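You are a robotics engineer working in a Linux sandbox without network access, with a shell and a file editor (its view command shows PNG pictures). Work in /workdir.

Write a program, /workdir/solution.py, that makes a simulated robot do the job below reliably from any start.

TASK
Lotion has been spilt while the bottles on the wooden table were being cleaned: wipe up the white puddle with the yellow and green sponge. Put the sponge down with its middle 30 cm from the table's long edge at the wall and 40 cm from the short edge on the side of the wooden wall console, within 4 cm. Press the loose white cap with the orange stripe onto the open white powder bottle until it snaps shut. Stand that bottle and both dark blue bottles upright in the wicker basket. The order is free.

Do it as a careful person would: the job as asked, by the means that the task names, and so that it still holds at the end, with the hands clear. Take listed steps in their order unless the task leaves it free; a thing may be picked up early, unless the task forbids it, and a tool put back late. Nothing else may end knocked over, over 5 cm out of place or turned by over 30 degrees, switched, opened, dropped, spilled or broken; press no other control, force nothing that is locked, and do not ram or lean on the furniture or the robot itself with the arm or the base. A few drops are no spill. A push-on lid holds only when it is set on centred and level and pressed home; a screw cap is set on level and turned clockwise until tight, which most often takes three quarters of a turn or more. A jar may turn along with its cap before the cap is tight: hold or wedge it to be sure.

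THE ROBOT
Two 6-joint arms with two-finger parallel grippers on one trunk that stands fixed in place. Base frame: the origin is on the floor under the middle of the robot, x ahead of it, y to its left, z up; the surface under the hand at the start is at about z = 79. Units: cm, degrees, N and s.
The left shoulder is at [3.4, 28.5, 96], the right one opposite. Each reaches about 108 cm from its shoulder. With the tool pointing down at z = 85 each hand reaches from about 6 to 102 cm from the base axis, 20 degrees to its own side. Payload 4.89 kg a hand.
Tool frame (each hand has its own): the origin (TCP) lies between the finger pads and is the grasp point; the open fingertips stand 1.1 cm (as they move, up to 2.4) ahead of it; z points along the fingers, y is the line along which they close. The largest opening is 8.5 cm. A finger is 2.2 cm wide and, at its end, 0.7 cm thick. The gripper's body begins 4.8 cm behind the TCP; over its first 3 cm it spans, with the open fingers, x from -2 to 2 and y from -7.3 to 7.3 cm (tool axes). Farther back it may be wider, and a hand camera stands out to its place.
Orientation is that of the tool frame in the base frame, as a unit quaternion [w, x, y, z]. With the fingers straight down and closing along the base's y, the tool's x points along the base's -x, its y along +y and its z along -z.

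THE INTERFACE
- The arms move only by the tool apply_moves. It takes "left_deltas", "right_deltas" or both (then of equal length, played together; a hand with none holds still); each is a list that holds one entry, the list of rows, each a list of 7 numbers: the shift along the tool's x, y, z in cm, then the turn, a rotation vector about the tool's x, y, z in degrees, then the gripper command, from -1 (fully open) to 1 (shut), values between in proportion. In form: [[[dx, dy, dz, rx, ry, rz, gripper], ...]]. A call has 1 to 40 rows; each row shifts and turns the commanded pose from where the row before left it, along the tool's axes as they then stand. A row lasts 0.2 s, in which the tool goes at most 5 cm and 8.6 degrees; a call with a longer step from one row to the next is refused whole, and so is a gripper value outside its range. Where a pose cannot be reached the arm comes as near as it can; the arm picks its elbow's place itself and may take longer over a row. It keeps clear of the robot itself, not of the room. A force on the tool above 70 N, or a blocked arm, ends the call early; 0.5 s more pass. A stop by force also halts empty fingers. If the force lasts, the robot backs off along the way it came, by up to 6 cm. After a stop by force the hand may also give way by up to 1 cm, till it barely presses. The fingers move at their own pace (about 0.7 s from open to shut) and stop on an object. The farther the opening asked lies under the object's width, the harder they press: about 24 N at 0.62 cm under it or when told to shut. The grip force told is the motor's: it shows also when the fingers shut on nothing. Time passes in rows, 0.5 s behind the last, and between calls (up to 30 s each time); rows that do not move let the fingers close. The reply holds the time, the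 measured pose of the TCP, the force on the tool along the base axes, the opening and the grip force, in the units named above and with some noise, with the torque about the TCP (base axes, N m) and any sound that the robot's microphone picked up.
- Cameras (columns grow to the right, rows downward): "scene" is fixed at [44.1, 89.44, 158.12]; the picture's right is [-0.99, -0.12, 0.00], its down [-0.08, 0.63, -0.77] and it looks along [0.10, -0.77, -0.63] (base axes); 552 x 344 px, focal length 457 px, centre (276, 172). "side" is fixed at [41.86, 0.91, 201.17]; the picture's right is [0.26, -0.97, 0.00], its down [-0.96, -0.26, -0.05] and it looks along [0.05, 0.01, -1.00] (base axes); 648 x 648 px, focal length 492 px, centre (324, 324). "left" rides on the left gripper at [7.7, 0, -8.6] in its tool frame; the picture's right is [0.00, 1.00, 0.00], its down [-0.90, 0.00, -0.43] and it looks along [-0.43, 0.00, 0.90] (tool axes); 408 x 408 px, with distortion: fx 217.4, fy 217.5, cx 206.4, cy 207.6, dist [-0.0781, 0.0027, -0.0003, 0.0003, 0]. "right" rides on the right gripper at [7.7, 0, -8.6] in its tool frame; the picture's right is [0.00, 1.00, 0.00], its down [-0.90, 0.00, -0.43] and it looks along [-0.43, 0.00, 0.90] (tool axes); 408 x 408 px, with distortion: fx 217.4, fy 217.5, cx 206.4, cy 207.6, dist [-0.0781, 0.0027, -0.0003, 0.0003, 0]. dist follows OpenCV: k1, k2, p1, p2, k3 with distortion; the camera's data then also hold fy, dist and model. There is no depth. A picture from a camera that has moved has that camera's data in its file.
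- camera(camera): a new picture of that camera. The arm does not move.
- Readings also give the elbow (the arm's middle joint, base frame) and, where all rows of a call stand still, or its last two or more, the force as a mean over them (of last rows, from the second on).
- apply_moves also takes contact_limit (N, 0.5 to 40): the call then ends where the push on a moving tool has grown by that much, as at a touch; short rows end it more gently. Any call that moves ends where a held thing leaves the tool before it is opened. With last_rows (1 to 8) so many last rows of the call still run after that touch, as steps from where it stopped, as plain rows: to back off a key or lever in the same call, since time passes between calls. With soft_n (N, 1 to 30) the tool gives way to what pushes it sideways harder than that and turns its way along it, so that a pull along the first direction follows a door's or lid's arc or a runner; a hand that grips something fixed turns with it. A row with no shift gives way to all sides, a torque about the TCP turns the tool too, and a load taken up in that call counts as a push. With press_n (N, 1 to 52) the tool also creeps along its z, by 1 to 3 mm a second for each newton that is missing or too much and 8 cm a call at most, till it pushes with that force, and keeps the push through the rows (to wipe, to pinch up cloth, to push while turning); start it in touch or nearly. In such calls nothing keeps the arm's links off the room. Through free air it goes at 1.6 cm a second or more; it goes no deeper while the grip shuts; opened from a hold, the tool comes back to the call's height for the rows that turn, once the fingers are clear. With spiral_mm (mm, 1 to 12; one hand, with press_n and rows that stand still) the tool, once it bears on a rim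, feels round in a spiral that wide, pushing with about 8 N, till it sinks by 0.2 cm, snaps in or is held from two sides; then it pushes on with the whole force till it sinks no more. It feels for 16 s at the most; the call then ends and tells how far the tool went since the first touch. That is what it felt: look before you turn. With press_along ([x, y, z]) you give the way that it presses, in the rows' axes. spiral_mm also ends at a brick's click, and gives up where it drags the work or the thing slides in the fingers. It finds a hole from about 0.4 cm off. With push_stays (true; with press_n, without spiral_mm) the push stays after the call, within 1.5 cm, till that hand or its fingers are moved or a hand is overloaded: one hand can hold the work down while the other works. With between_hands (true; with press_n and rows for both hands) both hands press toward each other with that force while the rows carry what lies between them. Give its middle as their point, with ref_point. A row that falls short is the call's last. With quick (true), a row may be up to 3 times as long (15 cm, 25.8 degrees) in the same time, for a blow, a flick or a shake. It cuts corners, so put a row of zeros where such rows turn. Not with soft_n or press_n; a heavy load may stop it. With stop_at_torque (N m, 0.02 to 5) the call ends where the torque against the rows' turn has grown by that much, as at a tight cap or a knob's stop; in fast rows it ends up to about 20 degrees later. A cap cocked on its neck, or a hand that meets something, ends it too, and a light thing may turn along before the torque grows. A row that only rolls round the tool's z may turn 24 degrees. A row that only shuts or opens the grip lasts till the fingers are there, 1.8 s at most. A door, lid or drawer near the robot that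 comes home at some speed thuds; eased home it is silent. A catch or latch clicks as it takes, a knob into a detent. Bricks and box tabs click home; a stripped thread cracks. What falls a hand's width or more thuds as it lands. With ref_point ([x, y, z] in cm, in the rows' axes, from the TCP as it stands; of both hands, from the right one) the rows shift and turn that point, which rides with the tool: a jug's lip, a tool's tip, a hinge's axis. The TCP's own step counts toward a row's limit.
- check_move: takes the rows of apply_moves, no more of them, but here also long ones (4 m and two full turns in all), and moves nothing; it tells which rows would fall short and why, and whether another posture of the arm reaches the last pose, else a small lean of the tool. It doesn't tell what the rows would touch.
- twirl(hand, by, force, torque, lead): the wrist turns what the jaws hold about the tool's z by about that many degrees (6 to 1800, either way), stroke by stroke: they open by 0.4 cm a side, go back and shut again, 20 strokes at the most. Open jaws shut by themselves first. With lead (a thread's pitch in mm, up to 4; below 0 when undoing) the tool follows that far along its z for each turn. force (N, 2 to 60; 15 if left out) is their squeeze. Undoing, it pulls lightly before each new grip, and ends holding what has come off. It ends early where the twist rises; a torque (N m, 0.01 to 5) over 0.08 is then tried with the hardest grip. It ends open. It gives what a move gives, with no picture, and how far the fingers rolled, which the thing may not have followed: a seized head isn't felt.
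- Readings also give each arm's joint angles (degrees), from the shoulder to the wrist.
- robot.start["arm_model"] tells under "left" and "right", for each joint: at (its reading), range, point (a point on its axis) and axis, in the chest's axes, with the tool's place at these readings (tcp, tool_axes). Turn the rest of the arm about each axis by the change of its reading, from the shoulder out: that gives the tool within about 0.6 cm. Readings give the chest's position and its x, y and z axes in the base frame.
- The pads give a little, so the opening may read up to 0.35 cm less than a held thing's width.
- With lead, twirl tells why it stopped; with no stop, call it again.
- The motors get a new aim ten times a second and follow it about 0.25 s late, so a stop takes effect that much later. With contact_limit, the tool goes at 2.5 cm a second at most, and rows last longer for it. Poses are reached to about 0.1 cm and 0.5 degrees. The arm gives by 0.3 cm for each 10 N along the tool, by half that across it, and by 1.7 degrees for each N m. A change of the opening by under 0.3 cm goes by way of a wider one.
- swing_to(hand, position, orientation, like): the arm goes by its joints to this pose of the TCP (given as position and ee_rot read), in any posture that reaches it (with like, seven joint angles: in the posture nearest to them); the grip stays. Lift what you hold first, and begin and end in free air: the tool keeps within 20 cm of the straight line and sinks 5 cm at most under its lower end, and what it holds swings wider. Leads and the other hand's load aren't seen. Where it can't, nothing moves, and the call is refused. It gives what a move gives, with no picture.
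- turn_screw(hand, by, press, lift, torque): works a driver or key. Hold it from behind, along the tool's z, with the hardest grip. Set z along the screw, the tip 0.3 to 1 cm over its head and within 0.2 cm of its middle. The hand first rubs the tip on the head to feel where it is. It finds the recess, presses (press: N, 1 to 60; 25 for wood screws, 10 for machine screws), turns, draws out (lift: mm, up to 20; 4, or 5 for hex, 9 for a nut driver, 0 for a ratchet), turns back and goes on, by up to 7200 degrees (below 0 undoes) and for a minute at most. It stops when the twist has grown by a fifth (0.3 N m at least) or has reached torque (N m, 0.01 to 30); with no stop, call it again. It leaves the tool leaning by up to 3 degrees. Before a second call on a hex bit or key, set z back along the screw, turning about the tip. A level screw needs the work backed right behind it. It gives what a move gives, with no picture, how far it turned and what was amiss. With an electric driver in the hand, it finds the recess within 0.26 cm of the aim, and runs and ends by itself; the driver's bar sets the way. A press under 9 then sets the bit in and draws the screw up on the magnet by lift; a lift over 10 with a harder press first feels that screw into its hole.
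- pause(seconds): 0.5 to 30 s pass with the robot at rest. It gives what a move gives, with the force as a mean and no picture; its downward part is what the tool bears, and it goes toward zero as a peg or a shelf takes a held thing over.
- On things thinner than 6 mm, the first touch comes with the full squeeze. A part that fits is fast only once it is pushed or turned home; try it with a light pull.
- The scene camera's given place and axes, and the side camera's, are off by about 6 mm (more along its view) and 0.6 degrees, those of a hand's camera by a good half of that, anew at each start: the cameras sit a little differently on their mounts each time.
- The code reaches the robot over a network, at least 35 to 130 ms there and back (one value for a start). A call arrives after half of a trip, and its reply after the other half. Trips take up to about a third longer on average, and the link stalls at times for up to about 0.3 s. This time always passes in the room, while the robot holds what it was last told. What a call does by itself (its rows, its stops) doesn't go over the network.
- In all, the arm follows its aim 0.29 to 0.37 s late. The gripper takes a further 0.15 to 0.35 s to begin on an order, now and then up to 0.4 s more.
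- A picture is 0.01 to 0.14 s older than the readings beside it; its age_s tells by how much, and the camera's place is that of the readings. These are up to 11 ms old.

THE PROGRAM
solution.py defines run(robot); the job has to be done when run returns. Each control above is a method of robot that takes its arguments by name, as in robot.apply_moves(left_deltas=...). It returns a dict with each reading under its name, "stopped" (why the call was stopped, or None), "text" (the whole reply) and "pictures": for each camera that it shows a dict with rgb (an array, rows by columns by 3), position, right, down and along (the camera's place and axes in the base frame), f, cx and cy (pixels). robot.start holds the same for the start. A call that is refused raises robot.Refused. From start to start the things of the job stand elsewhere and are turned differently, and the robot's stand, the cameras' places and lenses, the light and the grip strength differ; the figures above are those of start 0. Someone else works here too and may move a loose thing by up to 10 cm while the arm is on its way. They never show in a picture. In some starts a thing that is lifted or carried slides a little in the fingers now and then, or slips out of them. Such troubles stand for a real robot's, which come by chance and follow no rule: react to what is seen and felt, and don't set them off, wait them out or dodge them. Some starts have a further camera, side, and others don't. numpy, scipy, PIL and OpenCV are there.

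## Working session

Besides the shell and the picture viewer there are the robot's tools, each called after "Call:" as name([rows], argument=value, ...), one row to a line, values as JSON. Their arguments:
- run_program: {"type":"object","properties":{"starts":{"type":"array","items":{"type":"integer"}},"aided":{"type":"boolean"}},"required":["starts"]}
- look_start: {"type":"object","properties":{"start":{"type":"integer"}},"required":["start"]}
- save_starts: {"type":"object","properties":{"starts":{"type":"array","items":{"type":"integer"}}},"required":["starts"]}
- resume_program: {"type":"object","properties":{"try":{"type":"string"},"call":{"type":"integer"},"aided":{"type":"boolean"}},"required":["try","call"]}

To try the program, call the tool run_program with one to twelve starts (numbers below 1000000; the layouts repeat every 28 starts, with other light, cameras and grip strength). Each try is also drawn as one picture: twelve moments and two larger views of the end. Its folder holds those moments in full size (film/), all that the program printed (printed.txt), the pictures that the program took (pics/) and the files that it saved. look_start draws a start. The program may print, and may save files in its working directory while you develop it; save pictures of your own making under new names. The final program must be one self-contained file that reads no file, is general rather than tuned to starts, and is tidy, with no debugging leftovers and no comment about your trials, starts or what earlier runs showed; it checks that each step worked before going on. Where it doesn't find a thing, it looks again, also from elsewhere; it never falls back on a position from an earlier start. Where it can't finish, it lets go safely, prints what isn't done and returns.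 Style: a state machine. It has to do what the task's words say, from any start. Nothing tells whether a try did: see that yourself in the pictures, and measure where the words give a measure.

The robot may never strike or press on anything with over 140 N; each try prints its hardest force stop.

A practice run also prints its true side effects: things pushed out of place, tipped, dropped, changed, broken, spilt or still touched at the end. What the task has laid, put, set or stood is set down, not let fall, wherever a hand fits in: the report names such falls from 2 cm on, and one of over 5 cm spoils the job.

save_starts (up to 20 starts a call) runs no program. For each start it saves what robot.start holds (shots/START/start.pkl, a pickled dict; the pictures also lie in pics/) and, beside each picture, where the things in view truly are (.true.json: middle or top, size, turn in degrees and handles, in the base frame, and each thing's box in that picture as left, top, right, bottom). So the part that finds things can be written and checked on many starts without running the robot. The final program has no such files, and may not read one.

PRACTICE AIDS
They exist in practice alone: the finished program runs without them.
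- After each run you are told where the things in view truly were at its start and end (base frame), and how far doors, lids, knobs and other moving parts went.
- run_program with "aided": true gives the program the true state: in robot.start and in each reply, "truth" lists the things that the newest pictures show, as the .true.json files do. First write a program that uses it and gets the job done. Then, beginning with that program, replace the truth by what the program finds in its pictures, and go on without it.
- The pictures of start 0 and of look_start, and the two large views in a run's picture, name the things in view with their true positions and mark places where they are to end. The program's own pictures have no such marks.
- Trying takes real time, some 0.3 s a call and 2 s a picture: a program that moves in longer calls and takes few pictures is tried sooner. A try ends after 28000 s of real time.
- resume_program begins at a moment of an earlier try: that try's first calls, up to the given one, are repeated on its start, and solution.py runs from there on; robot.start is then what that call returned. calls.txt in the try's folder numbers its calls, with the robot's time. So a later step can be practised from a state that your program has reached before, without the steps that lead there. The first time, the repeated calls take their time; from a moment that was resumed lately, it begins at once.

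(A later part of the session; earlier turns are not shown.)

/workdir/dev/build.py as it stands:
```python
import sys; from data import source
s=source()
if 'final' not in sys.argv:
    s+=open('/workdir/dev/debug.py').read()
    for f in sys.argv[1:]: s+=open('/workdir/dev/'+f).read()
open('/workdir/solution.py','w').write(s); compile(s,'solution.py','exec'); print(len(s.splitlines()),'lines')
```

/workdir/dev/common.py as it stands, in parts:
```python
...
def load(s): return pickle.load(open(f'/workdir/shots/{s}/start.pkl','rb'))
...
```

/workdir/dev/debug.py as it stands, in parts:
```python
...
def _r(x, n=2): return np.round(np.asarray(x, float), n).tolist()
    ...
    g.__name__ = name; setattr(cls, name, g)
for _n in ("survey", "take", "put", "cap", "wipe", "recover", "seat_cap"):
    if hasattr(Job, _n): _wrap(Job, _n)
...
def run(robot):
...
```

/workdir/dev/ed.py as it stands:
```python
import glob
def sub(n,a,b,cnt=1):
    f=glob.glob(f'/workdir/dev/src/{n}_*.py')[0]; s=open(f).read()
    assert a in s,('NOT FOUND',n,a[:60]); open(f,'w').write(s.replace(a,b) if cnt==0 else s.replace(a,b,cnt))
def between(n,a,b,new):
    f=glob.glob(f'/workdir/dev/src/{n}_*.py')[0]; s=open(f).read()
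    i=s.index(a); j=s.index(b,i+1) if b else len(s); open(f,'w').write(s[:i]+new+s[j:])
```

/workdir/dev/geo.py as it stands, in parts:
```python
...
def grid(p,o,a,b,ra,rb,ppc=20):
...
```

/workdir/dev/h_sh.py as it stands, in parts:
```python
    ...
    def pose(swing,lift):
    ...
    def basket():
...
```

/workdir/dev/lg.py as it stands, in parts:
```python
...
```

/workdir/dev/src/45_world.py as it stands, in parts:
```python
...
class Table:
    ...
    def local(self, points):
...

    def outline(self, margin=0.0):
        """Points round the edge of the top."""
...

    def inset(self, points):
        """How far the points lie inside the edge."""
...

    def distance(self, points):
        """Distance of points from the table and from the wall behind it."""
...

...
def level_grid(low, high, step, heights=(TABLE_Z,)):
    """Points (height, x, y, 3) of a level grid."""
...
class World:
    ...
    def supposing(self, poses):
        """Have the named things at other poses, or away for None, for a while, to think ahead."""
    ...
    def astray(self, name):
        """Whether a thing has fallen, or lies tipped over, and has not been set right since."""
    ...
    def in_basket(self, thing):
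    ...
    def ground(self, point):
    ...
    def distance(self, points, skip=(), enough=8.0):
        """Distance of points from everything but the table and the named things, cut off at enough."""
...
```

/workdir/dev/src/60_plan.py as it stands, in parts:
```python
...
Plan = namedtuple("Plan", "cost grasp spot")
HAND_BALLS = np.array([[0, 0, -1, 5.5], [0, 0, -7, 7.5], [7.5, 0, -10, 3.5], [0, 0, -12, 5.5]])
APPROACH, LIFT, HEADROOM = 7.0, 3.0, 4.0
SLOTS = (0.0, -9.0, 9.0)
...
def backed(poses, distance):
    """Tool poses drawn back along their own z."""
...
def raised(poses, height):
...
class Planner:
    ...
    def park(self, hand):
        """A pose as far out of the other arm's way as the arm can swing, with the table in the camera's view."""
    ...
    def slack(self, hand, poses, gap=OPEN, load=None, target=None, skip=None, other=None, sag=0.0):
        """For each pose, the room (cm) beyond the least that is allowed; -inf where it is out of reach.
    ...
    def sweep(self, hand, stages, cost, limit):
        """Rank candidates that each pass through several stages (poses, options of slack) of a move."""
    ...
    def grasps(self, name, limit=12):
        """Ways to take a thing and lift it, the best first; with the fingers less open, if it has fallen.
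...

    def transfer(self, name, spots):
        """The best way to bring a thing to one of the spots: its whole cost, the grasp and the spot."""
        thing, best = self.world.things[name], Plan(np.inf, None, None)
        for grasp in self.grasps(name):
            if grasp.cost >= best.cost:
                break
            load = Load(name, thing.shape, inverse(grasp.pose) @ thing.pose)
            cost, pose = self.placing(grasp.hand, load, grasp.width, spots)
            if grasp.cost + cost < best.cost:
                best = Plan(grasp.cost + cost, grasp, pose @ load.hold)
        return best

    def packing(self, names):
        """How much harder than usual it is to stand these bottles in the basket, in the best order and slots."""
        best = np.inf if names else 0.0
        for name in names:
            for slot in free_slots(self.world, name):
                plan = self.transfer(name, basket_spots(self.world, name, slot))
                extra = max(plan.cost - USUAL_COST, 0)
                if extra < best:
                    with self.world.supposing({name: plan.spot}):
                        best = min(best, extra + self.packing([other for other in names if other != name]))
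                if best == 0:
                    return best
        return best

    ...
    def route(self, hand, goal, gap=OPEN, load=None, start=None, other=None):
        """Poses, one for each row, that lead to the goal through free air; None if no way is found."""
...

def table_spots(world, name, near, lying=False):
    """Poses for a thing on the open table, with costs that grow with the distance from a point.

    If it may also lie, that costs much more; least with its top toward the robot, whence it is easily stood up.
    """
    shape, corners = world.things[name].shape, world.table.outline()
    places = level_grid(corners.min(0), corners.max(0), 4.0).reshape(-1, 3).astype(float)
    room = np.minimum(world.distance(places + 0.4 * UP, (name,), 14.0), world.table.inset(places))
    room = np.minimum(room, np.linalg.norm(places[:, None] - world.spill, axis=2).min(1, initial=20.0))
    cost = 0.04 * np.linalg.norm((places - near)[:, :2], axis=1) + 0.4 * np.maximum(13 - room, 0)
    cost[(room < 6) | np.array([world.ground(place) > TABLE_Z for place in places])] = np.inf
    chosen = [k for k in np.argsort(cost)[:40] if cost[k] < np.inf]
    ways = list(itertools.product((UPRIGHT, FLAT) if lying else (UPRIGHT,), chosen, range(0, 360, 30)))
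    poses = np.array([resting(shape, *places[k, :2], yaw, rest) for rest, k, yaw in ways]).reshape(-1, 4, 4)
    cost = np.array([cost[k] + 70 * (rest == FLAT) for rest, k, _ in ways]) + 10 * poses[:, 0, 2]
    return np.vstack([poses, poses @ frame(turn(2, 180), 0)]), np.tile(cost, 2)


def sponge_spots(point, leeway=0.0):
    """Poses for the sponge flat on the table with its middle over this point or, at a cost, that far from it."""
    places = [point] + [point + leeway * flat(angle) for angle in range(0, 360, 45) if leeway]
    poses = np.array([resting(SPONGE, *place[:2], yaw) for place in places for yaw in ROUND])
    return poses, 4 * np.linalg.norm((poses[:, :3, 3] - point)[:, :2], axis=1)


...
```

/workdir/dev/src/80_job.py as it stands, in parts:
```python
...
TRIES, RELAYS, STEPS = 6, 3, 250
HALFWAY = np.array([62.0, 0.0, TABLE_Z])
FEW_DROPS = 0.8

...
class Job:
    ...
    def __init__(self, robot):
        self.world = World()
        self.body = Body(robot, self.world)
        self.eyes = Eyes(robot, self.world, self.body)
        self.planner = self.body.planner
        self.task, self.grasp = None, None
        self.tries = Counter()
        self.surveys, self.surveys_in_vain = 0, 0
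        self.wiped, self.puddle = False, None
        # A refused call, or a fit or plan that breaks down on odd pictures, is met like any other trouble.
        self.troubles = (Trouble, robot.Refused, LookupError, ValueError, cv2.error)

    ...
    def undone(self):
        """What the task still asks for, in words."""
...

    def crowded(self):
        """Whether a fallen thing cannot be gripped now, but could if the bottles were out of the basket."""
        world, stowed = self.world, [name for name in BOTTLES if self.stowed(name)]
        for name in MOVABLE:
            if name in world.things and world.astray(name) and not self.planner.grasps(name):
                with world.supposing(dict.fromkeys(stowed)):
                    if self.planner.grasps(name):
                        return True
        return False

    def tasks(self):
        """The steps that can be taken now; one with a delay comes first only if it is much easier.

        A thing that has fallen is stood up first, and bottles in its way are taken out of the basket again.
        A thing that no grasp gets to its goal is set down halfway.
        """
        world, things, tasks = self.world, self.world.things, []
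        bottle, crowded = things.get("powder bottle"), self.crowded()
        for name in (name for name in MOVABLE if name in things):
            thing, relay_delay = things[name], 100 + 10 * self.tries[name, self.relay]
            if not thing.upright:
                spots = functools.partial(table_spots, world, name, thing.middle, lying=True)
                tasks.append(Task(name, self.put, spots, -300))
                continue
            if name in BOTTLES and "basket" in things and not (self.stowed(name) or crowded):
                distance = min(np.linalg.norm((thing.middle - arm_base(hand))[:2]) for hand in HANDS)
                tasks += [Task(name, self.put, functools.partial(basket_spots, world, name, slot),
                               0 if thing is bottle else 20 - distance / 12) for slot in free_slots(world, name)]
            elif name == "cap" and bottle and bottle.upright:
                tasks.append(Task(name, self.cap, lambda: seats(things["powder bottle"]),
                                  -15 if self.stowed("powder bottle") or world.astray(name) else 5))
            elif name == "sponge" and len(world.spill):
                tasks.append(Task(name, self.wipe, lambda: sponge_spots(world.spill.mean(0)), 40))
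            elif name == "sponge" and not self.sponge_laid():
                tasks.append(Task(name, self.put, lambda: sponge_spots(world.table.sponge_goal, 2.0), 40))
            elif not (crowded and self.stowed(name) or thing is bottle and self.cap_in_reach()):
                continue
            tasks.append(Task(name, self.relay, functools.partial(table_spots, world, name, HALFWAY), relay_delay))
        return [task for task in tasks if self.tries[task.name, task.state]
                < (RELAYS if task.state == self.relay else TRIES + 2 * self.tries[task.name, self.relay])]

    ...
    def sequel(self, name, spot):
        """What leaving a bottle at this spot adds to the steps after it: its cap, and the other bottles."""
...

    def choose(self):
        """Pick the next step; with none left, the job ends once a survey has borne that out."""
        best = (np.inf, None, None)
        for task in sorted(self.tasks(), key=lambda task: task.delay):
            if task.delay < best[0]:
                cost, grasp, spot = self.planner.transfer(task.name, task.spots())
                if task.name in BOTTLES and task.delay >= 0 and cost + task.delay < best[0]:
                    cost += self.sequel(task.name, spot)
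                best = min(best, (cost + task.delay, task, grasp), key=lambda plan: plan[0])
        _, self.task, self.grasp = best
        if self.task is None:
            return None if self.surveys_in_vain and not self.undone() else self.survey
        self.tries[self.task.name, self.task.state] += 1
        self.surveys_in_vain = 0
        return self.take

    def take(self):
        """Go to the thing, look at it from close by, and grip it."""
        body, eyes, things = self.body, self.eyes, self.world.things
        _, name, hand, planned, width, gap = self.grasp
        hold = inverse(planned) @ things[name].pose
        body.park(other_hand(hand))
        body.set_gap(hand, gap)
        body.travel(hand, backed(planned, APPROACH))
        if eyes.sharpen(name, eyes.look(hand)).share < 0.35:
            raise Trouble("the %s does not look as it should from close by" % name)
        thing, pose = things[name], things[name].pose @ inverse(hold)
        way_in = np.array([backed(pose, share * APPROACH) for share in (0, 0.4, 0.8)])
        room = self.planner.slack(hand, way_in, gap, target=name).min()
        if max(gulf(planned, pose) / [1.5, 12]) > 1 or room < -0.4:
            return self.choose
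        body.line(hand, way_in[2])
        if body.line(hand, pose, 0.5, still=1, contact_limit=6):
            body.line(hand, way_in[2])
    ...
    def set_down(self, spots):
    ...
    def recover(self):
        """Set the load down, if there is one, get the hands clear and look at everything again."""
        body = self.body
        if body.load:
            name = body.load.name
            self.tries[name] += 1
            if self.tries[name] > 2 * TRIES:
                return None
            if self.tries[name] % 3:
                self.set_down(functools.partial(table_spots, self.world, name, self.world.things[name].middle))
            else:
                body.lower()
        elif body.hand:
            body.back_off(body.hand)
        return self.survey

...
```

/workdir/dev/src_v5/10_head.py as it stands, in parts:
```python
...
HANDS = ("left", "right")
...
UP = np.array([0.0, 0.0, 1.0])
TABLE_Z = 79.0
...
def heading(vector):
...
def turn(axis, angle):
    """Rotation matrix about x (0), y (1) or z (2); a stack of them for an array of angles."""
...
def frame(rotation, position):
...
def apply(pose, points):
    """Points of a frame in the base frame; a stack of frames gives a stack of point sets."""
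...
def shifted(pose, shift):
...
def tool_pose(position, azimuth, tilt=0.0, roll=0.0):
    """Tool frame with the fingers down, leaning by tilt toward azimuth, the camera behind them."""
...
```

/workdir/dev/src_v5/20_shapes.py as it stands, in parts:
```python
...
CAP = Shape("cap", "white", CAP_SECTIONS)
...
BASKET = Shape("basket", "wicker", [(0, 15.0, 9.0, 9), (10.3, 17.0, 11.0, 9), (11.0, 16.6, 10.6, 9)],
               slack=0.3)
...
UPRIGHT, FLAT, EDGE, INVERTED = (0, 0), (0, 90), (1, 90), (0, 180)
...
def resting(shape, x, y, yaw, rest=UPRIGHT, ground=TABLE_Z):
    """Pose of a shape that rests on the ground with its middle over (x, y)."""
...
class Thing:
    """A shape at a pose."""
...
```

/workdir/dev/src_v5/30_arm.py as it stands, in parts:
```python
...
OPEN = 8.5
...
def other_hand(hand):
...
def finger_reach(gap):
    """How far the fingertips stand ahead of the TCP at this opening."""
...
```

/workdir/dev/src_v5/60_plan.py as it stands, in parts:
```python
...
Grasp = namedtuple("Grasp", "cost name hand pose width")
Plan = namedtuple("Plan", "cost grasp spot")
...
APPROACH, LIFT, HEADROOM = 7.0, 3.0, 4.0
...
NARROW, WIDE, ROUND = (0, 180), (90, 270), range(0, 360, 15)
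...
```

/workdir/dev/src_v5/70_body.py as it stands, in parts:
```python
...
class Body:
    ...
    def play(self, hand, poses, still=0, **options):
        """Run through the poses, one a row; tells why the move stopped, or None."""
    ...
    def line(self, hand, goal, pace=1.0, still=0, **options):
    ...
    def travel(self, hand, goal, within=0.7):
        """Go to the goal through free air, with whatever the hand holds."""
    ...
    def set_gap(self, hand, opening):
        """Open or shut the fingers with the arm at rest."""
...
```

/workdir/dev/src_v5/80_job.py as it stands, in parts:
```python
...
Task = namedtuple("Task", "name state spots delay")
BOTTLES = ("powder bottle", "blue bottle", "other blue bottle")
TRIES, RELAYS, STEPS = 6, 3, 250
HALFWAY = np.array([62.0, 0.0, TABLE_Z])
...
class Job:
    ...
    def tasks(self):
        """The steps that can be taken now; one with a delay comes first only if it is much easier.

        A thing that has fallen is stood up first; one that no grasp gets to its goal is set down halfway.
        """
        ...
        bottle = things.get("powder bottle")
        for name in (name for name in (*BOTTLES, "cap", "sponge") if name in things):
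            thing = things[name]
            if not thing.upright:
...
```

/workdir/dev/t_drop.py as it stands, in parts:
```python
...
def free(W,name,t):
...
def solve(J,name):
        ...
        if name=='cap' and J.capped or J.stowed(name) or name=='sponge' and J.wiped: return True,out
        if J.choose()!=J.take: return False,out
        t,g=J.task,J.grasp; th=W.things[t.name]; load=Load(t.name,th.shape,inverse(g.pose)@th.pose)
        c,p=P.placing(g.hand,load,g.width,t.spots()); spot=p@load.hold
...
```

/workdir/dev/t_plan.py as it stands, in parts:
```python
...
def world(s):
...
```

```bash
cd /workdir/dev; python - <<'E'
from ed import *
between(60,"def table_spots","def sponge_spots",'''def table_spots(world, name, near, anyhow=False):
    """Poses for a thing on the open table, with costs that grow with the distance from a point.

    If it may rest anyhow, lying costs much more; least with its top toward the robot and free room before it.
    """
    shape, corners = world.things[name].shape, world.table.outline()
    places = level_grid(corners.min(0), corners.max(0), 4.0).reshape(-1, 3).astype(float)
    room = np.minimum(world.distance(places + 0.4 * UP, (name,), 14.0), world.table.inset(places))
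    room = np.minimum(room, np.linalg.norm(places[:, None] - world.spill, axis=2).min(1, initial=20.0))
    cost = 0.04 * np.linalg.norm((places - near)[:, :2], axis=1) + 0.4 * np.maximum(13 - room, 0)
    cost[(room < 6) | np.array([world.ground(place) > TABLE_Z for place in places])] = np.inf
    chosen = [k for k in np.argsort(cost)[:40] if cost[k] < np.inf]
    rests = {UPRIGHT: 0, FLAT: 70, INVERTED: 130} if shape is CAP else {UPRIGHT: 0, FLAT: 70}
    ways = list(itertools.product(rests if anyhow else [UPRIGHT], chosen, range(0, 360, 30)))
    poses = np.array([resting(shape, *places[k, :2], yaw, rest) for rest, k, yaw in ways]).reshape(-1, 4, 4)
    before = world.distance(poses[:, :3, 3] + poses[:, :3, 2] * (shape.height + 10) + 8 * UP, (name,), 12.0)
    cost = np.array([cost[k] + rests[rest] for rest, k, _ in ways])
    cost += np.where(np.abs(poses[:, 2, 2]) < 0.5, 5 * poses[:, 0, 2] - before, 0)
    return np.vstack([poses, poses @ frame(turn(2, 180), 0)]), np.tile(cost, 2)


''')
sub(80,"thing.middle, lying=True)","thing.middle, anyhow=True)")
sub(80,"self.set_down(functools.partial(table_spots, self.world, name, self.world.things[name].middle))","self.set_down(functools.partial(table_spots, self.world, name, self.world.things[name].middle, True))")
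E
export OMP_NUM_THREADS=1 OPENBLAS_NUM_THREADS=1; (timeout 570 python t_drop.py cap 1 0 4 21 22 23 24 25 26 27 28 29 30 31 32 33 34 35 > o1.txt 2>&1 &) ; timeout 570 python t_drop.py cap 1 `seq 36 60` > o2.txt 2>&1; while pgrep -f t_drop.py >/dev/null; do sleep 3; done; cat o1.txt o2.txt
```

```text
0 OK lay1 cap rest(0, 180) IN room0.1 at [51. 13.] yaw-67  sp po* ca(c48 w4 ->180) ca(c50 w7 ->90) ca(c45 w7 ->0) po ca(c0 w4 ->0) 15
4 OK lay20 cap rest(1, 90) out room2.2 at [56. 26.] yaw-76  ca(c51 w4 ->90) ca(c28 w7 ->0) ca(c0 w4 ->0) 3
21 FAIL lay8 cap rest(0, 180) out room1.0 at [60. 26.] yaw-7  bl ot sp 11
22 OK lay21 cap rest(0, 90) IN room0.3 at [39. 23.] yaw165  sp po* ca(c54 w4 ->90) ca(c15 w7 ->0) po ca(c0 w4 ->0) 10
23 OK lay1 cap rest(0, 180) out room8.0 at [75. 14.] yaw169  ca(c50 w7 ->90) ca(c28 w7 ->0) ca(c0 w4 ->0) 4
24 OK lay10 cap rest(0, 90) out room6.4 at [57. 13.] yaw120  ca(c44 w7 ->0) ca(c0 w4 ->0) 2
25 FAIL lay14 cap rest(0, 0) IN room0.1 at [41. 14.] yaw-77  sp bl ot* ot* ot* 6
26 FAIL lay24 cap rest(0, 90) IN room1.0 at [28. 13.] yaw-98  sp bl ot* ot* ot* 4
27 OK lay0 cap rest(0, 180) out room8.0 at [80.  4.] yaw-20  ca(c52 w7 ->90) ca(c15 w7 ->0) ca(c0 w4 ->0) 4
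28 OK lay18 cap rest(1, 90) out room2.9 at [65. 21.] yaw26  ca(c10 w4 ->0) ca(c0 w4 ->0) 1
29 OK lay26 cap rest(0, 0) out room0.5 at [84. 17.] yaw7  ca(c18 w7 ->0)NOROUTE ca(c23 w7 ->0)NOROUTE ca(c29 w7 ->0)NOROUTE bl ca(c7 w4 ->0) 71
30 FAIL lay2 cap rest(0, 90) out room0.0 at [57.  3.] yaw-48  bl ot sp 8
31 FAIL lay15 cap rest(1, 90) IN room0.2 at [55. 28.] yaw-116  sp bl ot* ot* ot* 6
32 OK lay24 cap rest(0, 0) out room5.0 at [60.  3.] yaw-10  ca(c3 w4 ->0) 1
33 OK lay24 cap rest(0, 90) out room0.2 at [45. 20.] yaw-174  ca(c53 w4 ->90) ca(c43 w7 ->0) ca(c0 w4 ->0) 2
34 OK lay1 cap rest(0, 0) out room8.0 at [73. 13.] yaw-76  ca(c0 w4 ->0) 1
35 FAIL lay2 cap rest(0, 90) out room0.2 at [48. 22.] yaw0  bl ot sp 7
cap 11 of 17
36 FAIL lay10 cap rest(0, 0) out room0.0 at [51.  5.] yaw51  bl ot sp 8
37 OK lay4 cap rest(0, 180) out room8.0 at [75. 14.] yaw162  ca(c51 w7 ->90) ca(c29 w7 ->0) ca(c0 w4 ->0) 4
38 FAIL lay6 cap rest(0, 90) IN room0.2 at [56. 27.] yaw-24  sp ot bl* bl* bl* 8
39 OK lay27 cap rest(0, 90) out room8.0 at [47. -6.] yaw-75  ca(c29 w7 ->0) ca(c0 w4 ->0) 1
40 OK lay15 cap rest(0, 180) out room2.2 at [63. 26.] yaw-97  ca(c49 w7 ->90) ca(c15 w7 ->0) ca(c0 w4 ->0) 2
41 OK lay18 cap rest(1, 90) out room5.4 at [77.  4.] yaw126  ca(c20 w4 ->0) ca(c0 w4 ->0) 1
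42 OK lay2 cap rest(0, 180) out room2.5 at [62.  9.] yaw-64  ca(c50 w7 ->90)NOROUTE ca(c54 w7 ->90) ca(c30 w7 ->0) ca(c2 w4 ->0) 12
43 FAIL lay14 cap rest(0, 180) IN room0.1 at [43. -3.] yaw-149  sp bl ot* ot* ot* 6
44 OK lay18 cap rest(0, 0) IN room2.4 at [51. 31.] yaw58  sp po* ca(c2 w4 ->0) 2
45 OK lay25 cap rest(0, 90) out room1.9 at [55. 19.] yaw-118  ca(c51 w7 ->90) ca(c28 w7 ->0) ca(c0 w4 ->0) 2
46 FAIL lay14 cap rest(1, 90) IN room0.1 at [44. 13.] yaw-24  sp po* po bl bl* bl bl* bl po* bl* po bl po* 100
47 OK lay2 cap rest(0, 180) out room1.2 at [58.  7.] yaw65  ca(c50 w7 ->90) ca(c43 w7 ->0) ca(c0 w4 ->0) 3
48 OK lay3 cap rest(0, 90) out room8.0 at [60. 24.] yaw-49  ca(c44 w7 ->0) ca(c0 w4 ->0) 1
49 OK lay1 cap rest(0, 90) out room3.7 at [49. 29.] yaw-101  ca(c51 w4 ->90) ca(c45 w7 ->0) ca(c0 w4 ->0) 3
50 OK lay21 cap rest(0, 180) out room2.4 at [76. 10.] yaw96  ca(c52 w7 ->90) ca(c27 w7 ->0) ca(c0 w4 ->0) 3
51 OK lay10 cap rest(1, 90) out room8.0 at [72.  6.] yaw78  ca(c49 w4 ->180) ca(c53 w7 ->90) ca(c45 w7 ->0) ca(c0 w4 ->0) 11
52 OK lay27 cap rest(0, 180) out room7.2 at [60. -0.] yaw-19  ca(c49 w7 ->90) ca(c28 w7 ->0) ca(c0 w4 ->0) 4
53 OK lay21 cap rest(0, 0) out room8.0 at [57.  6.] yaw-120  ca(c0 w4 ->0) 1
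54 OK lay8 cap rest(0, 90) out room8.0 at [77. 10.] yaw164  ca(c27 w7 ->0) ca(c0 w4 ->0) 1
55 OK lay26 cap rest(1, 90) out room7.1 at [90.  5.] yaw-89  ca(c27 w4 ->0) ca(c3 w4 ->0) 1
56 FAIL lay10 cap rest(0, 180) IN room0.7 at [41. 18.] yaw34  sp po* ca(c51 w4 ->180) ca(c50 w7 ->90) ca(c49 w7 ->90) ca(c49 w7 ->90) ca(c49 w7 ->90) ca(c49 w7 ->90) po bl ot 32
57 OK lay1 cap rest(0, 180) out room3.5 at [67.  5.] yaw-73  ca(c50 w7 ->90) ca(c17 w7 ->0) ca(c0 w4 ->0) 2
58 OK lay14 cap rest(0, 90) out room2.1 at [62.  1.] yaw-27  ca(c51 w4 ->90) ca(c43 w7 ->0) ca(c0 w4 ->0) 2
59 OK lay22 cap rest(0, 90) out room5.7 at [63. 22.] yaw58  ca(c47 w7 ->0) ca(c2 w4 ->0) 2
60 FAIL lay4 cap rest(0, 90) IN room0.1 at [37.  4.] yaw72  sp bl ot* ot* ot* 6
cap 19 of 25
```

```bash
cd /workdir/dev; python - <<'E'
from ed import *
between(60,"def table_spots","def sponge_spots","")
sub(60,"    def transfer(self, name, spots):",'''    def table_spots(self, name, near, anyhow=False):
        """Poses for a thing on the open table, with costs that grow with the distance from a point.

        If it may rest anyhow, the other ways cost much more; lying flat least, where a hand can then stand it up.
        """
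        world = self.world
        shape, corners = world.things[name].shape, world.table.outline()
        places = level_grid(corners.min(0), corners.max(0), 4.0).reshape(-1, 3).astype(float)
        room = np.minimum(world.distance(places + 0.4 * UP, (name,), 14.0), world.table.inset(places))
        room = np.minimum(room, np.linalg.norm(places[:, None] - world.spill, axis=2).min(1, initial=20.0))
        cost = 0.04 * np.linalg.norm((places - near)[:, :2], axis=1) + 0.4 * np.maximum(13 - room, 0)
        cost[(room < 6) | np.array([world.ground(place) > TABLE_Z for place in places])] = np.inf
        chosen = [k for k in np.argsort(cost)[:40] if cost[k] < np.inf]
        rests = {UPRIGHT: 0, FLAT: 70, INVERTED: 130, EDGE: 130} if shape is CAP else {UPRIGHT: 0, FLAT: 70}
        ways = list(itertools.product(rests if anyhow else [UPRIGHT], chosen, range(0, 360, 30)))
        poses = np.array([resting(shape, *places[k, :2], yaw, rest) for rest, k, yaw in ways]).reshape(-1, 4, 4)
        cost, lying = np.array([cost[k] + rests[rest] for rest, k, _ in ways]), poses[:, 2, 1] > 0.9
        reaching = poses[lying] @ backed(tool_pose(shape.half[2] * UP, 270, 50), APPROACH)
        room = [self.slack(hand, reaching, skip=name, other=self.park(other_hand(hand))) for hand in HANDS]
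        cost[lying] += 30 * (np.max(room, 0) < 1.5) + 3 * poses[lying, 0, 2]
        return np.vstack([poses, poses @ frame(turn(2, 180), 0)]), np.tile(cost, 2)

    def transfer(self, name, spots):''')
sub(80,"functools.partial(table_spots, world, name, thing.middle, anyhow=True)","functools.partial(self.planner.table_spots, name, thing.middle, anyhow=True)")
sub(80,"            tasks.append(Task(name, self.relay, functools.partial(table_spots, world, name, HALFWAY), relay_delay))","""            tasks.append(Task(name, self.relay, functools.partial(self.planner.table_spots, name, HALFWAY),
                              100 + 10 * self.tries[name, self.relay]))""")
sub(80,"thing, relay_delay = things[name], 100 + 10 * self.tries[name, self.relay]","thing = things[name]")
sub(80,"functools.partial(table_spots, self.world, name, self.world.things[name].middle, True)","functools.partial(self.planner.table_spots, name, self.world.things[name].middle, True)")
E
time python t_drop.py cap 1 56 46 21 30 42 4;  python build.py; cat ../runs/027_start512/calls.txt | sed -n 60,72p | cut -c1-150
```

```text
56 OK lay10 cap rest(0, 180) IN room0.7 at [41. 18.] yaw34  sp po* ca(c51 w4 ->180) ca(c49 w7 ->90) ca(c43 w7 ->0) po ca(c0 w4 ->0) 15
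46 OK lay14 cap rest(1, 90) IN room0.1 at [44. 13.] yaw-24  sp po* ca(c43 w4 ->90) ca(c10 w4 ->0) po ca(c1 w4 ->0) 11
21 FAIL lay8 cap rest(0, 180) out room1.0 at [60. 26.] yaw-7  bl ot sp 11
30 FAIL lay2 cap rest(0, 90) out room0.0 at [57.  3.] yaw-48  bl ot sp 8
42 OK lay2 cap rest(0, 180) out room2.5 at [62.  9.] yaw-64  ca(c50 w7 ->90) ca(c15 w7 ->0) ca(c0 w4 ->0) 7
4 OK lay20 cap rest(1, 90) out room2.2 at [56. 26.] yaw-76  ca(c51 w4 ->90) ca(c43 w7 ->0) ca(c0 w4 ->0) 3
cap 4 of 6
2022 lines
60 101.9 s camera
61 104.0 s apply_moves
62 105.3 s apply_moves
63 106.5 s apply_moves
64 107.8 s apply_moves
65 110.3 s apply_moves
66 112.2 s apply_moves
67 115.1 s apply_moves
68 119.2 s apply_moves
69 122.1 s apply_moves
70 122.1 s camera
71 125.3 s apply_moves
72 125.3 s camera
real	0m54.550s
user	0m54.132s
sys	0m0.460s
```

```bash
cd /workdir/dev; python - <<'E'
from ed import *
sub(60,"    def packing(self, names):",'''    def drag(self, name):
        """The best way to draw a thing into more open room with the shut fingertips on its top.

        The plan's grasp is where the tool begins, and its spot is where the tool ends.
        """
        world, thing = self.world, self.world.things[name]
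        shifts = DRAG * turn(2, np.array(ROUND))[:, :, 0]
        skins = apply(thing.pose, thing.shape.skin) + 0.4 * UP + np.multiply.outer([1 / 3, 2 / 3, 1], shifts[:, None])
        room = np.minimum(world.distance(skins, (name,), 5.0), world.table.inset(skins)).min(2)
        shift = shifts[np.argmax(room.sum(0) - 0.1 * np.linalg.norm(thing.middle + shifts - HALFWAY, axis=1))]
        top = thing.middle + UP / (np.abs(thing.pose[2, :3]) / thing.shape.half).max()
        azimuths, tilts = (grid.ravel() for grid in np.meshgrid(ROUND, (0, 15, 30, -15, -30)))
        starts = backed(tool_pose(top, azimuths, tilts), finger_reach(0))
        ends = frame(np.eye(3), shift) @ starts
        stages = [(raised(poses, height), dict(gap=0, skip=name)) for poses in (starts, ends) for height in (0, APPROACH)]
        plans = [Plan(cost, Grasp(cost, name, hand, starts[k], 0, 0), ends[k])
                 for hand in HANDS for cost, k in self.sweep(hand, stages, np.abs(tilts) / 20, 1)]
        return min(plans, key=lambda plan: plan.cost, default=NO_PLAN)

    def packing(self, names):''')
sub(60,"thing, best = self.world.things[name], Plan(np.inf, None, None)","thing, best = self.world.things[name], NO_PLAN")
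sub(60,'HAND_BALLS = ','NO_PLAN = Plan(np.inf, None, None)\nHAND_BALLS = ')
sub(60,"APPROACH, LIFT, HEADROOM = 7.0, 3.0, 4.0","APPROACH, LIFT, HEADROOM, DRAG = 7.0, 3.0, 4.0, 4.0\nHALFWAY = np.array([62.0, 0.0, TABLE_Z])")
sub(80,"HALFWAY = np.array([62.0, 0.0, TABLE_Z])\n","")
between(80,"    def crowded(self","    def tasks",'''    def stuck(self):
        """The fallen things that no grasp reaches."""
        return [name for name in MOVABLE
                if name in self.world.things and self.world.astray(name) and not self.planner.grasps(name)]

    def crowded(self, name):
        """Whether a stuck thing lies in the basket, and could be gripped or dragged if no bottles stood there."""
        world, planner = self.world, self.planner
        with world.supposing(dict.fromkeys(filter(self.stowed, BOTTLES))):
            return world.in_basket(world.things[name]) and bool(
                planner.grasps(name) or self.tries[name, self.nudge] < TRIES and planner.drag(name).grasp)

''')
sub(80,'''        A thing that has fallen is stood up first, and bottles in its way are taken out of the basket again.
        A thing that no grasp gets to its goal is set down halfway.
        """
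        world, things, tasks = self.world, self.world.things, []
        bottle, crowded = things.get("powder bottle"), self.crowded()
''','''        A thing that has fallen is stood up first; if it is stuck, the bottles round it are taken out of the basket
        again, or it is dragged free. A thing that no grasp gets to its goal is set down halfway.
        """
        world, things, stuck = self.world, self.world.things, self.stuck()
        bottle, crowded = things.get("powder bottle"), any(map(self.crowded, stuck))
        tasks = [Task(name, self.nudge, None, 200 if crowded else -200) for name in stuck]
''')
between(80,"    def choose(self):","    def take(self):",'''    def choose(self):
        """Pick the next step; with none left, the job ends once a survey has borne that out."""
        planner, best = self.planner, (np.inf, None, NO_PLAN)
        for task in sorted(self.tasks(), key=lambda task: task.delay):
            if task.delay < best[0]:
                plan = planner.transfer(task.name, task.spots()) if task.spots else planner.drag(task.name)
                cost = plan.cost + task.delay
                if task.name in BOTTLES and task.spots and task.delay >= 0 and cost < best[0]:
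                    cost += self.sequel(task.name, plan.spot)
                best = min(best, (cost, task, plan), key=lambda choice: choice[0])
        _, self.task, (_, self.grasp, self.spot) = best
        if self.task is None:
            return None if self.surveys_in_vain and not self.undone() else self.survey
        self.tries[self.task.name, self.task.state] += 1
        self.surveys_in_vain = 0
        return self.take if self.task.spots else self.nudge

    def nudge(self):
        """Drag a thing that cannot be gripped a little way, and look how it lies then."""
        body, hand, start = self.body, self.grasp.hand, self.grasp.pose
        body.hand = hand
        body.park(other_hand(hand))
        body.set_gap(hand, 0.0)
        body.travel(hand, raised(start, APPROACH))
        body.line(hand, raised(start, 2))
        if body.line(hand, raised(start, -1.5), 0.4, contact_limit=4):
            body.line(hand, shifted(body.aims[hand], self.spot[:3, 3] - start[:3, 3]), 0.4,
                      press_n=8, press_along=(-body.tools[hand][2, :3]).tolist())
        body.line(hand, raised(body.aims[hand], APPROACH))
        body.park(hand)
        return self.survey

''')
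sub(80,"self.task, self.grasp = None, None","self.task, self.grasp, self.spot = None, None, None")
s=open('/workdir/dev/t_drop.py').read()
s=s.replace("        if J.choose()!=J.take: return False,out\n","""        st=J.choose()
        if st==J.nudge:
            g=J.grasp; d=J.spot[:3,3]-g.pose[:3,3]; W.things[g.name]=Thing(W.things[g.name].shape,shifted(W.things[g.name].pose,d*0.8)); out+=' DRAG'+('NOROUTE' if P.route(g.hand,raised(g.pose,APPROACH),0) is None else ''); continue
        if st!=J.take: return False,out
""")
open('/workdir/dev/t_drop.py','w').write(s)
E
export OMP_NUM_THREADS=1 OPENBLAS_NUM_THREADS=1; (timeout 570 python t_drop.py cap 1 2 5 9 10 13 14 17 21 25 26 30 > o1.txt 2>&1 &) ; timeout 570 python t_drop.py cap 1 31 35 36 38 43 60 > o2.txt 2>&1;  python t_drop.py blue 1 3 15; while pgrep -f t_drop.py >/dev/null; do sleep 3; done; cat o1.txt o2.txt
```

```text
3 OK lay22 blue bottle rest(0, 90) out room0.2 at [60. 23.] yaw172  DRAG DRAG bl(c10 w8 ->0) ot bl(c0 w4 ->0) 6
15 OK lay26 blue bottle rest(0, 90) out room0.0 at [76. 28.] yaw-101  DRAG bl(c9 w8 ->90) bl(c10 w8 ->0) bl(c0 w4 ->0) 4
blue 2 of 2
2 OK lay1 cap rest(0, 90) IN room0.0 at [51.  6.] yaw20  sp po* DRAG ca(c50 w7 ->90) ca(c28 w7 ->0) po ca(c1 w4 ->0) 11
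5 FAIL lay18 cap rest(1, 90) out room1.0 at [65. 26.] yaw138  ca(c52 w4 ->180) ca(c48 w4 ->180) ca(c48 w4 ->180) ca(c48 w4 ->180) ca(c48 w4 ->180) ca(c48 w4 ->180) bl ot sp 20
9 OK lay11 cap rest(1, 90) IN room0.1 at [53. 10.] yaw175  sp po* DRAG ca(c45 w4 ->90) ca(c16 w4 ->0) po ca(c0 w4 ->0) 12
10 OK lay21 cap rest(1, 90) IN room0.2 at [38. 19.] yaw-175  sp po* DRAG ca(c52 w4 ->90) ca(c12 w4 ->0) po ca(c0 w4 ->0) 12
13 OK lay25 cap rest(1, 90) out room0.2 at [55. 20.] yaw-5  DRAG ca(c12 w4 ->0) ca(c0 w4 ->0) 2
14 OK lay4 cap rest(1, 90) out room0.2 at [43. 22.] yaw-39  DRAG ca(c51 w4 ->90) ca(c28 w7 ->0) ca(c0 w4 ->0) 4
17 OK lay20 cap rest(1, 90) IN room1.8 at [38. 17.] yaw77  sp po* DRAG ca(c28 w4 ->0) po ca(c0 w4 ->0) 9
21 OK lay8 cap rest(0, 180) out room1.0 at [60. 26.] yaw-7  DRAG ca(c49 w7 ->90) ca(c28 w7 ->0) ca(c0 w4 ->0) 4
25 OK lay14 cap rest(0, 0) IN room0.1 at [41. 14.] yaw-77  sp DRAG po* ca(c16 w4 ->0) 5
26 OK lay24 cap rest(0, 90) IN room1.0 at [28. 13.] yaw-98  sp po* DRAG ca(c49 w7 ->90) ca(c44 w7 ->0) po ca(c0 w4 ->0) 11
30 OK lay2 cap rest(0, 90) out room0.0 at [57.  3.] yaw-48  DRAG ca(c51 w4 ->90) ca(c43 w7 ->0) ca(c0 w4 ->0) 4
cap 10 of 11
31 OK lay15 cap rest(1, 90) IN room0.2 at [55. 28.] yaw-116  sp po* DRAG ca(c51 w4 ->90) ca(c16 w7 ->0) po ca(c0 w4 ->0) 12
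35 OK lay2 cap rest(0, 90) out room0.2 at [48. 22.] yaw0  DRAG ca(c50 w7 ->90) ca(c43 w7 ->0) ca(c0 w4 ->0) 4
36 OK lay10 cap rest(0, 0) out room0.0 at [51.  5.] yaw51  DRAG ca(c9 w4 ->0) 1
38 OK lay6 cap rest(0, 90) IN room0.2 at [56. 27.] yaw-24  sp po* DRAG ca(c51 w4 ->90) ca(c43 w7 ->0) po ca(c0 w4 ->0) 12
43 OK lay14 cap rest(0, 180) IN room0.1 at [43. -3.] yaw-149  sp po* DRAG ca(c50 w4 ->180) ca(c49 w7 ->90) ca(c16 w7 ->0) po ca(c0 w4 ->0) 14
60 OK lay4 cap rest(0, 90) IN room0.1 at [37.  4.] yaw72  sp po* DRAG ca(c53 w4 ->90) ca(c21 w7 ->0) po ca(c0 w4 ->0) 10
cap 6 of 6
```

```bash
cd /workdir/dev; python - <<'E'
from ed import *
between(60,"        cost, lying = np.array","        return np.vstack([poses, poses @",'''        cost, tipped = np.array([cost[k] + rests[rest] for rest, k, _ in ways]), poses[:, 2, 2] < 0.5
        side = np.where(poses[tipped, 2, 2:3] < -0.5, poses[tipped, :3, 1], poses[tipped, :3, 2])
        reaching = backed(tool_pose(apply(poses[tipped], shape.half[2:] * UP[None])[:, 0], heading(-side), 42), APPROACH)
        room = [self.slack(hand, reaching, skip=name, other=self.park(other_hand(hand))) for hand in HANDS]
        cost[tipped] += 30 * (np.max(room, 0) < 1.5) + 3 * side[:, 0]
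''')
sub(60,"the other ways cost much more; lying flat least, where a hand can then stand it up.","the other ways cost much more; least where a hand can then come from the side to turn it.")
E
python t_drop.py cap 1 5 56 4 0; python build.py
```

```text
5 OK lay18 cap rest(1, 90) out room1.0 at [65. 26.] yaw138  ca(c52 w4 ->90) ca(c43 w4 ->0) ca(c0 w4 ->0) 3
56 OK lay10 cap rest(0, 180) IN room0.7 at [41. 18.] yaw34  sp po* ca(c51 w4 ->180) ca(c51 w7 ->90) ca(c29 w7 ->0) po ca(c0 w4 ->0) 15
4 OK lay20 cap rest(1, 90) out room2.2 at [56. 26.] yaw-76  ca(c51 w4 ->90) ca(c28 w7 ->0) ca(c0 w4 ->0) 4
0 OK lay1 cap rest(0, 180) IN room0.1 at [51. 13.] yaw-67  sp po* ca(c48 w4 ->180) ca(c48 w7 ->90) ca(c28 w7 ->0) po ca(c0 w4 ->0) 18
cap 4 of 4
2062 lines
```

Call:
resume_program(try="027_start512", call=68, aided=true)

```text
start 512: the program ran to its end; ended at 490 s after 224 calls; force stops 0; side effects: none; picture: runs/030_start512/film.png
truly, at the start (base frame, cm): sponge middle [39.9, -15.8, 80.6]; wooden table top [60.0, 15.0, 79.0], turned -90.0 degrees; powder bottle middle [78.5, 26.8, 86.3], turned -101.0 degrees; wicker basket middle [41.1, 32.0, 84.5], turned -156.0 degrees; lotion bottle middle [78.1, -3.1, 88.4], turned -7.0 degrees; lotion bottle middle [89.1, -23.5, 88.4], turned -32.0 degrees; flip lid middle [91.0, 30.2, 96.9], turned to -0.0 degrees (shut 0.0, open 150.0); nail brush middle [70.0, 47.0, 80.7], turned -20.0 degrees; bottle cap middle [78.1, -3.1, 97.5], turned -7.0 degrees; lotion bottle middle [91.0, 30.2, 87.7], turned -90.0 degrees; bottle cap middle [67.0, 12.0, 81.0], turned -90.0 degrees
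truly, at the end (base frame, cm): sponge middle [70.0, -19.9, 80.6]; wooden table top [60.0, 15.0, 79.0], turned -90.0 degrees; powder bottle middle [41.1, 31.9, 87.1], turned 130.0 degrees; wicker basket middle [41.1, 32.0, 84.5], turned -156.0 degrees; lotion bottle middle [49.9, 35.8, 89.2], turned -64.0 degrees; lotion bottle middle [32.0, 27.9, 89.2], turned 111.0 degrees; bottle cap middle [49.9, 35.8, 98.3], turned -64.0 degrees; bottle cap middle [41.1, 31.9, 94.8], turned 130.0 degrees; wipes lid middle [43.9, -47.1, 84.5], turned to 163.2 degrees (shut 0.0, open 172.0)
truly, parts that move: flip lid turns from 0 (shut) to 150 (open) degrees: -0 at the start, -0 to -0 on the way, -0 at the end; wipes lid turns from 0 (shut) to 172 (open) degrees: 163.2 at the start, 163.2 to 163.2 on the way, 163.2 at the end
The job is done.
calls 220 t 489.5 cpu 25
```

```bash
cd /workdir/dev; python lg.py 512; grep -n -A28 -m1 "== take" ../runs/030_start512/log.txt | cut -c1-170
```

```text
#### 030_start512
1 == survey 
38    plan cap put left 51.4 [4.0, -30.0, -0.0] 4.1
75    plan cap put right 27.7 [180.0, -45.0, -0.0] 7.0
111    plan cap cap left 0.1 [-63.0, -0.0, 0.0] 4.1
146    plan other blue bottle put left 0.2 [-7.0, 15.0, 0.0] 4.1
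183    plan blue bottle put right 0.1 [-32.0, 15.0, 0.0] 4.1
222    plan sponge wipe right 0.1 [87.0, -0.0, 0.0] 6.4
266 == survey 
39:== take cap
40-29 181.9 l 1 [55.97, 54.0, 129.93] F [-0.1, 0.05, 0.01] gap 5.52 0.0   
41-30 185.8 l 16 [65.97, 34.39, 88.16] F [-0.4, 0.4, 0.8] gap 5.52 0.1   
42-31 pic scene 13
43-32 pic side 14
44-33 pic left 15
45-    close [0.75, 70.0]
46-    cap [61.8, 34.2, 81.0] yaw 4 lean 90.0 err [0.08, -0.07, 0.04] yaw 0 truetilt 88
47-34 187.2 l 2 [65.27, 34.34, 87.0] F [0.2, -0.6, 0.3] gap 5.52 0.0   
48-35 190.5 l 13 [62.6, 34.16, 82.08] F [-0.6, 0.0, 0.2] gap 5.52 0.1 {'contact_limit': 6}  
49-36 191.5 l 2 [62.34, 34.36, 82.08] F [0.3, -0.5, 0.1] gap 5.52 0.0 {'contact_limit': 6}  
50-37 pic left 16
51-38 193.1 l 1 [62.34, 34.35, 82.08] F [0.1, -0.09, 0.03] gap 4.04 38.2   
52-== put cap
53-39 194.7 l 5 [62.29, 34.33, 85.12] F [0.6, 0.3, 0.4] gap 4.04 38.1   
54-40 pic scene 17
55-41 pic side 18
56-42 pic left 19
57-    load 0.88
58-    cap [61.9, 34.2, 84.0] yaw 4 lean 90.2 err [0.18, -0.09, -0.13] yaw -0 truetilt 91
59-43 201.9 l 27 [67.75, 15.48, 86.36] F [0.6, -0.6, 0.1] gap 4.04 38.4   
60-44 pic scene 20
61-45 pic side 21
62-46 pic left 22
63-    load 0.89
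64-    cap [67.7, 16.0, 85.3] yaw -90 lean 90.5 err [-0.11, -0.02, 0.04] yaw -0 truetilt 91
65-47 203.3 l 2 [67.78, 15.2, 86.2] F [0.2, 0.2, -0.7] gap 4.04 37.7   
66-48 206.0 l 13 [67.69, 15.16, 82.07] F [-0.7, 0.2, 1.8] gap 4.04 38.0 {'contact_limit': 3.5} stopped in row 11 (left hand): the force on the tool changed by as much as 
67-49 207.3 l 1 [67.69, 15.16, 82.07] F [-0.29, 0.06, 0.41] gap 6.85 0.2   
```

View /workdir/runs/030_start512/film.png

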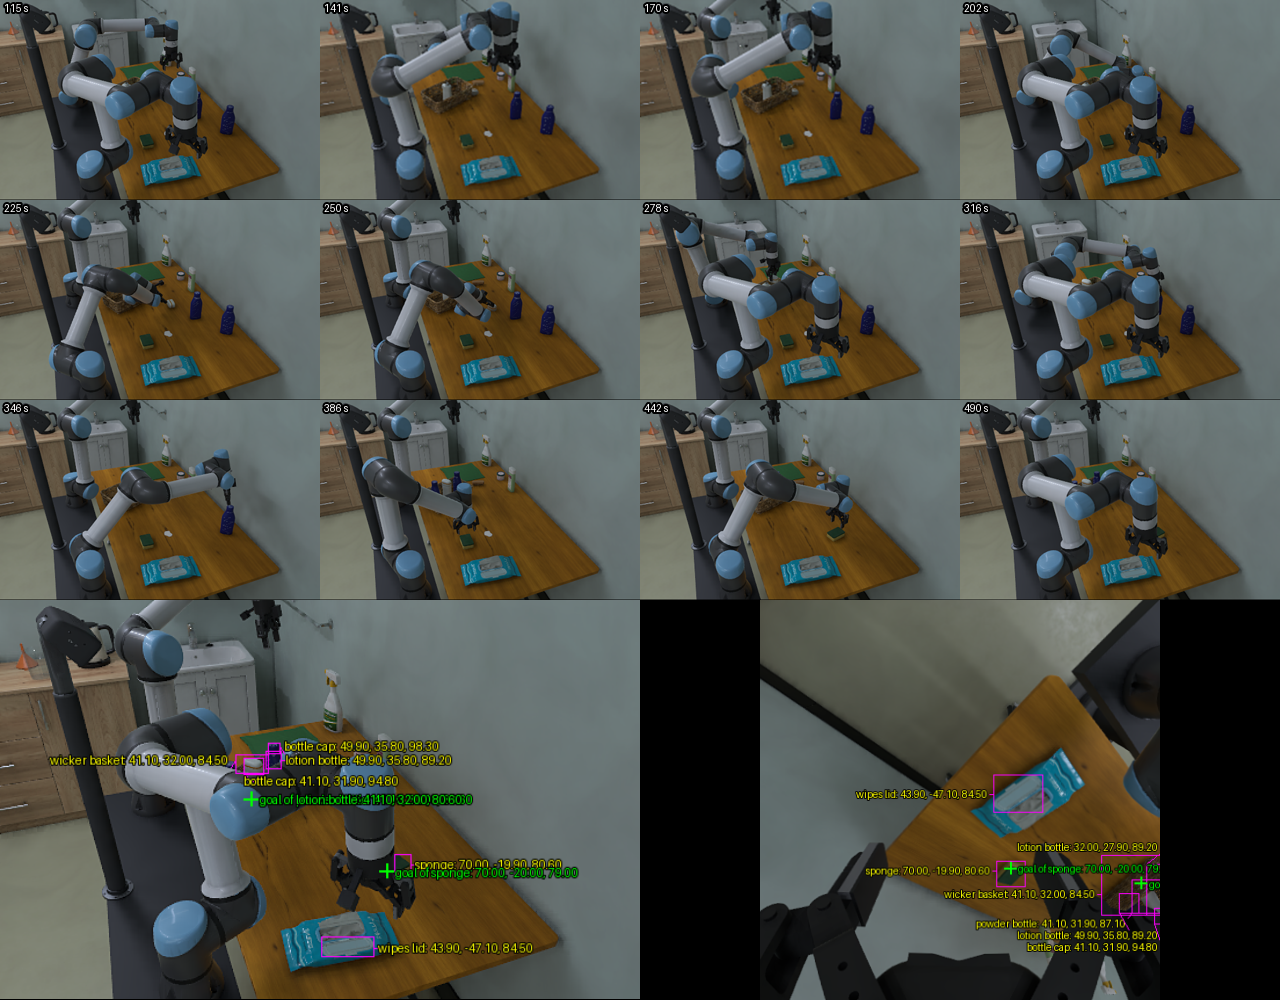

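```bash
cd /workdir/dev; cat > h_drop2.py <<'E'

def HOOK(job):
    b = job.body; R = b.robot
    rng = np.random.default_rng(int(abs(R.start["pictures"]["scene"]["position"][0]) * 1000))
    names = [rng.choice(["cap", "blue bottle", "other blue bottle"], p=[.66, .17, .17])]
    if rng.random() < 0.3 and "side" in job.eyes.fixed:
        job.eyes.fixed.remove("side"); print("no side")
    travel = b.travel
    def dropping(hand, goal, within=0.7):
        if b.load and b.load.name in names:
            names.remove(b.load.name); want = rng.uniform(-4, 4); basket = job.world.things["basket"]
            poses = b.planner.route(hand, goal, b.gaps[hand], b.load, b.aims[hand])
            out = (np.abs(basket.local((poses @ b.load.hold)[:, :3, 3])[:, :2]) - BASKET.half[:2]).max(1)
            n = max(int(np.argmax(out < want)) if (out < want).any() else len(poses), 3)
            b.play(hand, poses[:n]); print("drop", b.load.name, round(want, 1), _r(job.world.things[b.load.name].middle, 0))
            b.openings[hand] = OPEN; b.play(hand, [], still=2)
        return travel(hand, goal, within)
    b.travel = dropping
    job.run()
E
sed -i 's/for _n in ("survey", "take",/for _n in ("survey", "nudge", "take",/' debug.py; python build.py h_drop2.py
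```

```text
2081 lines
```

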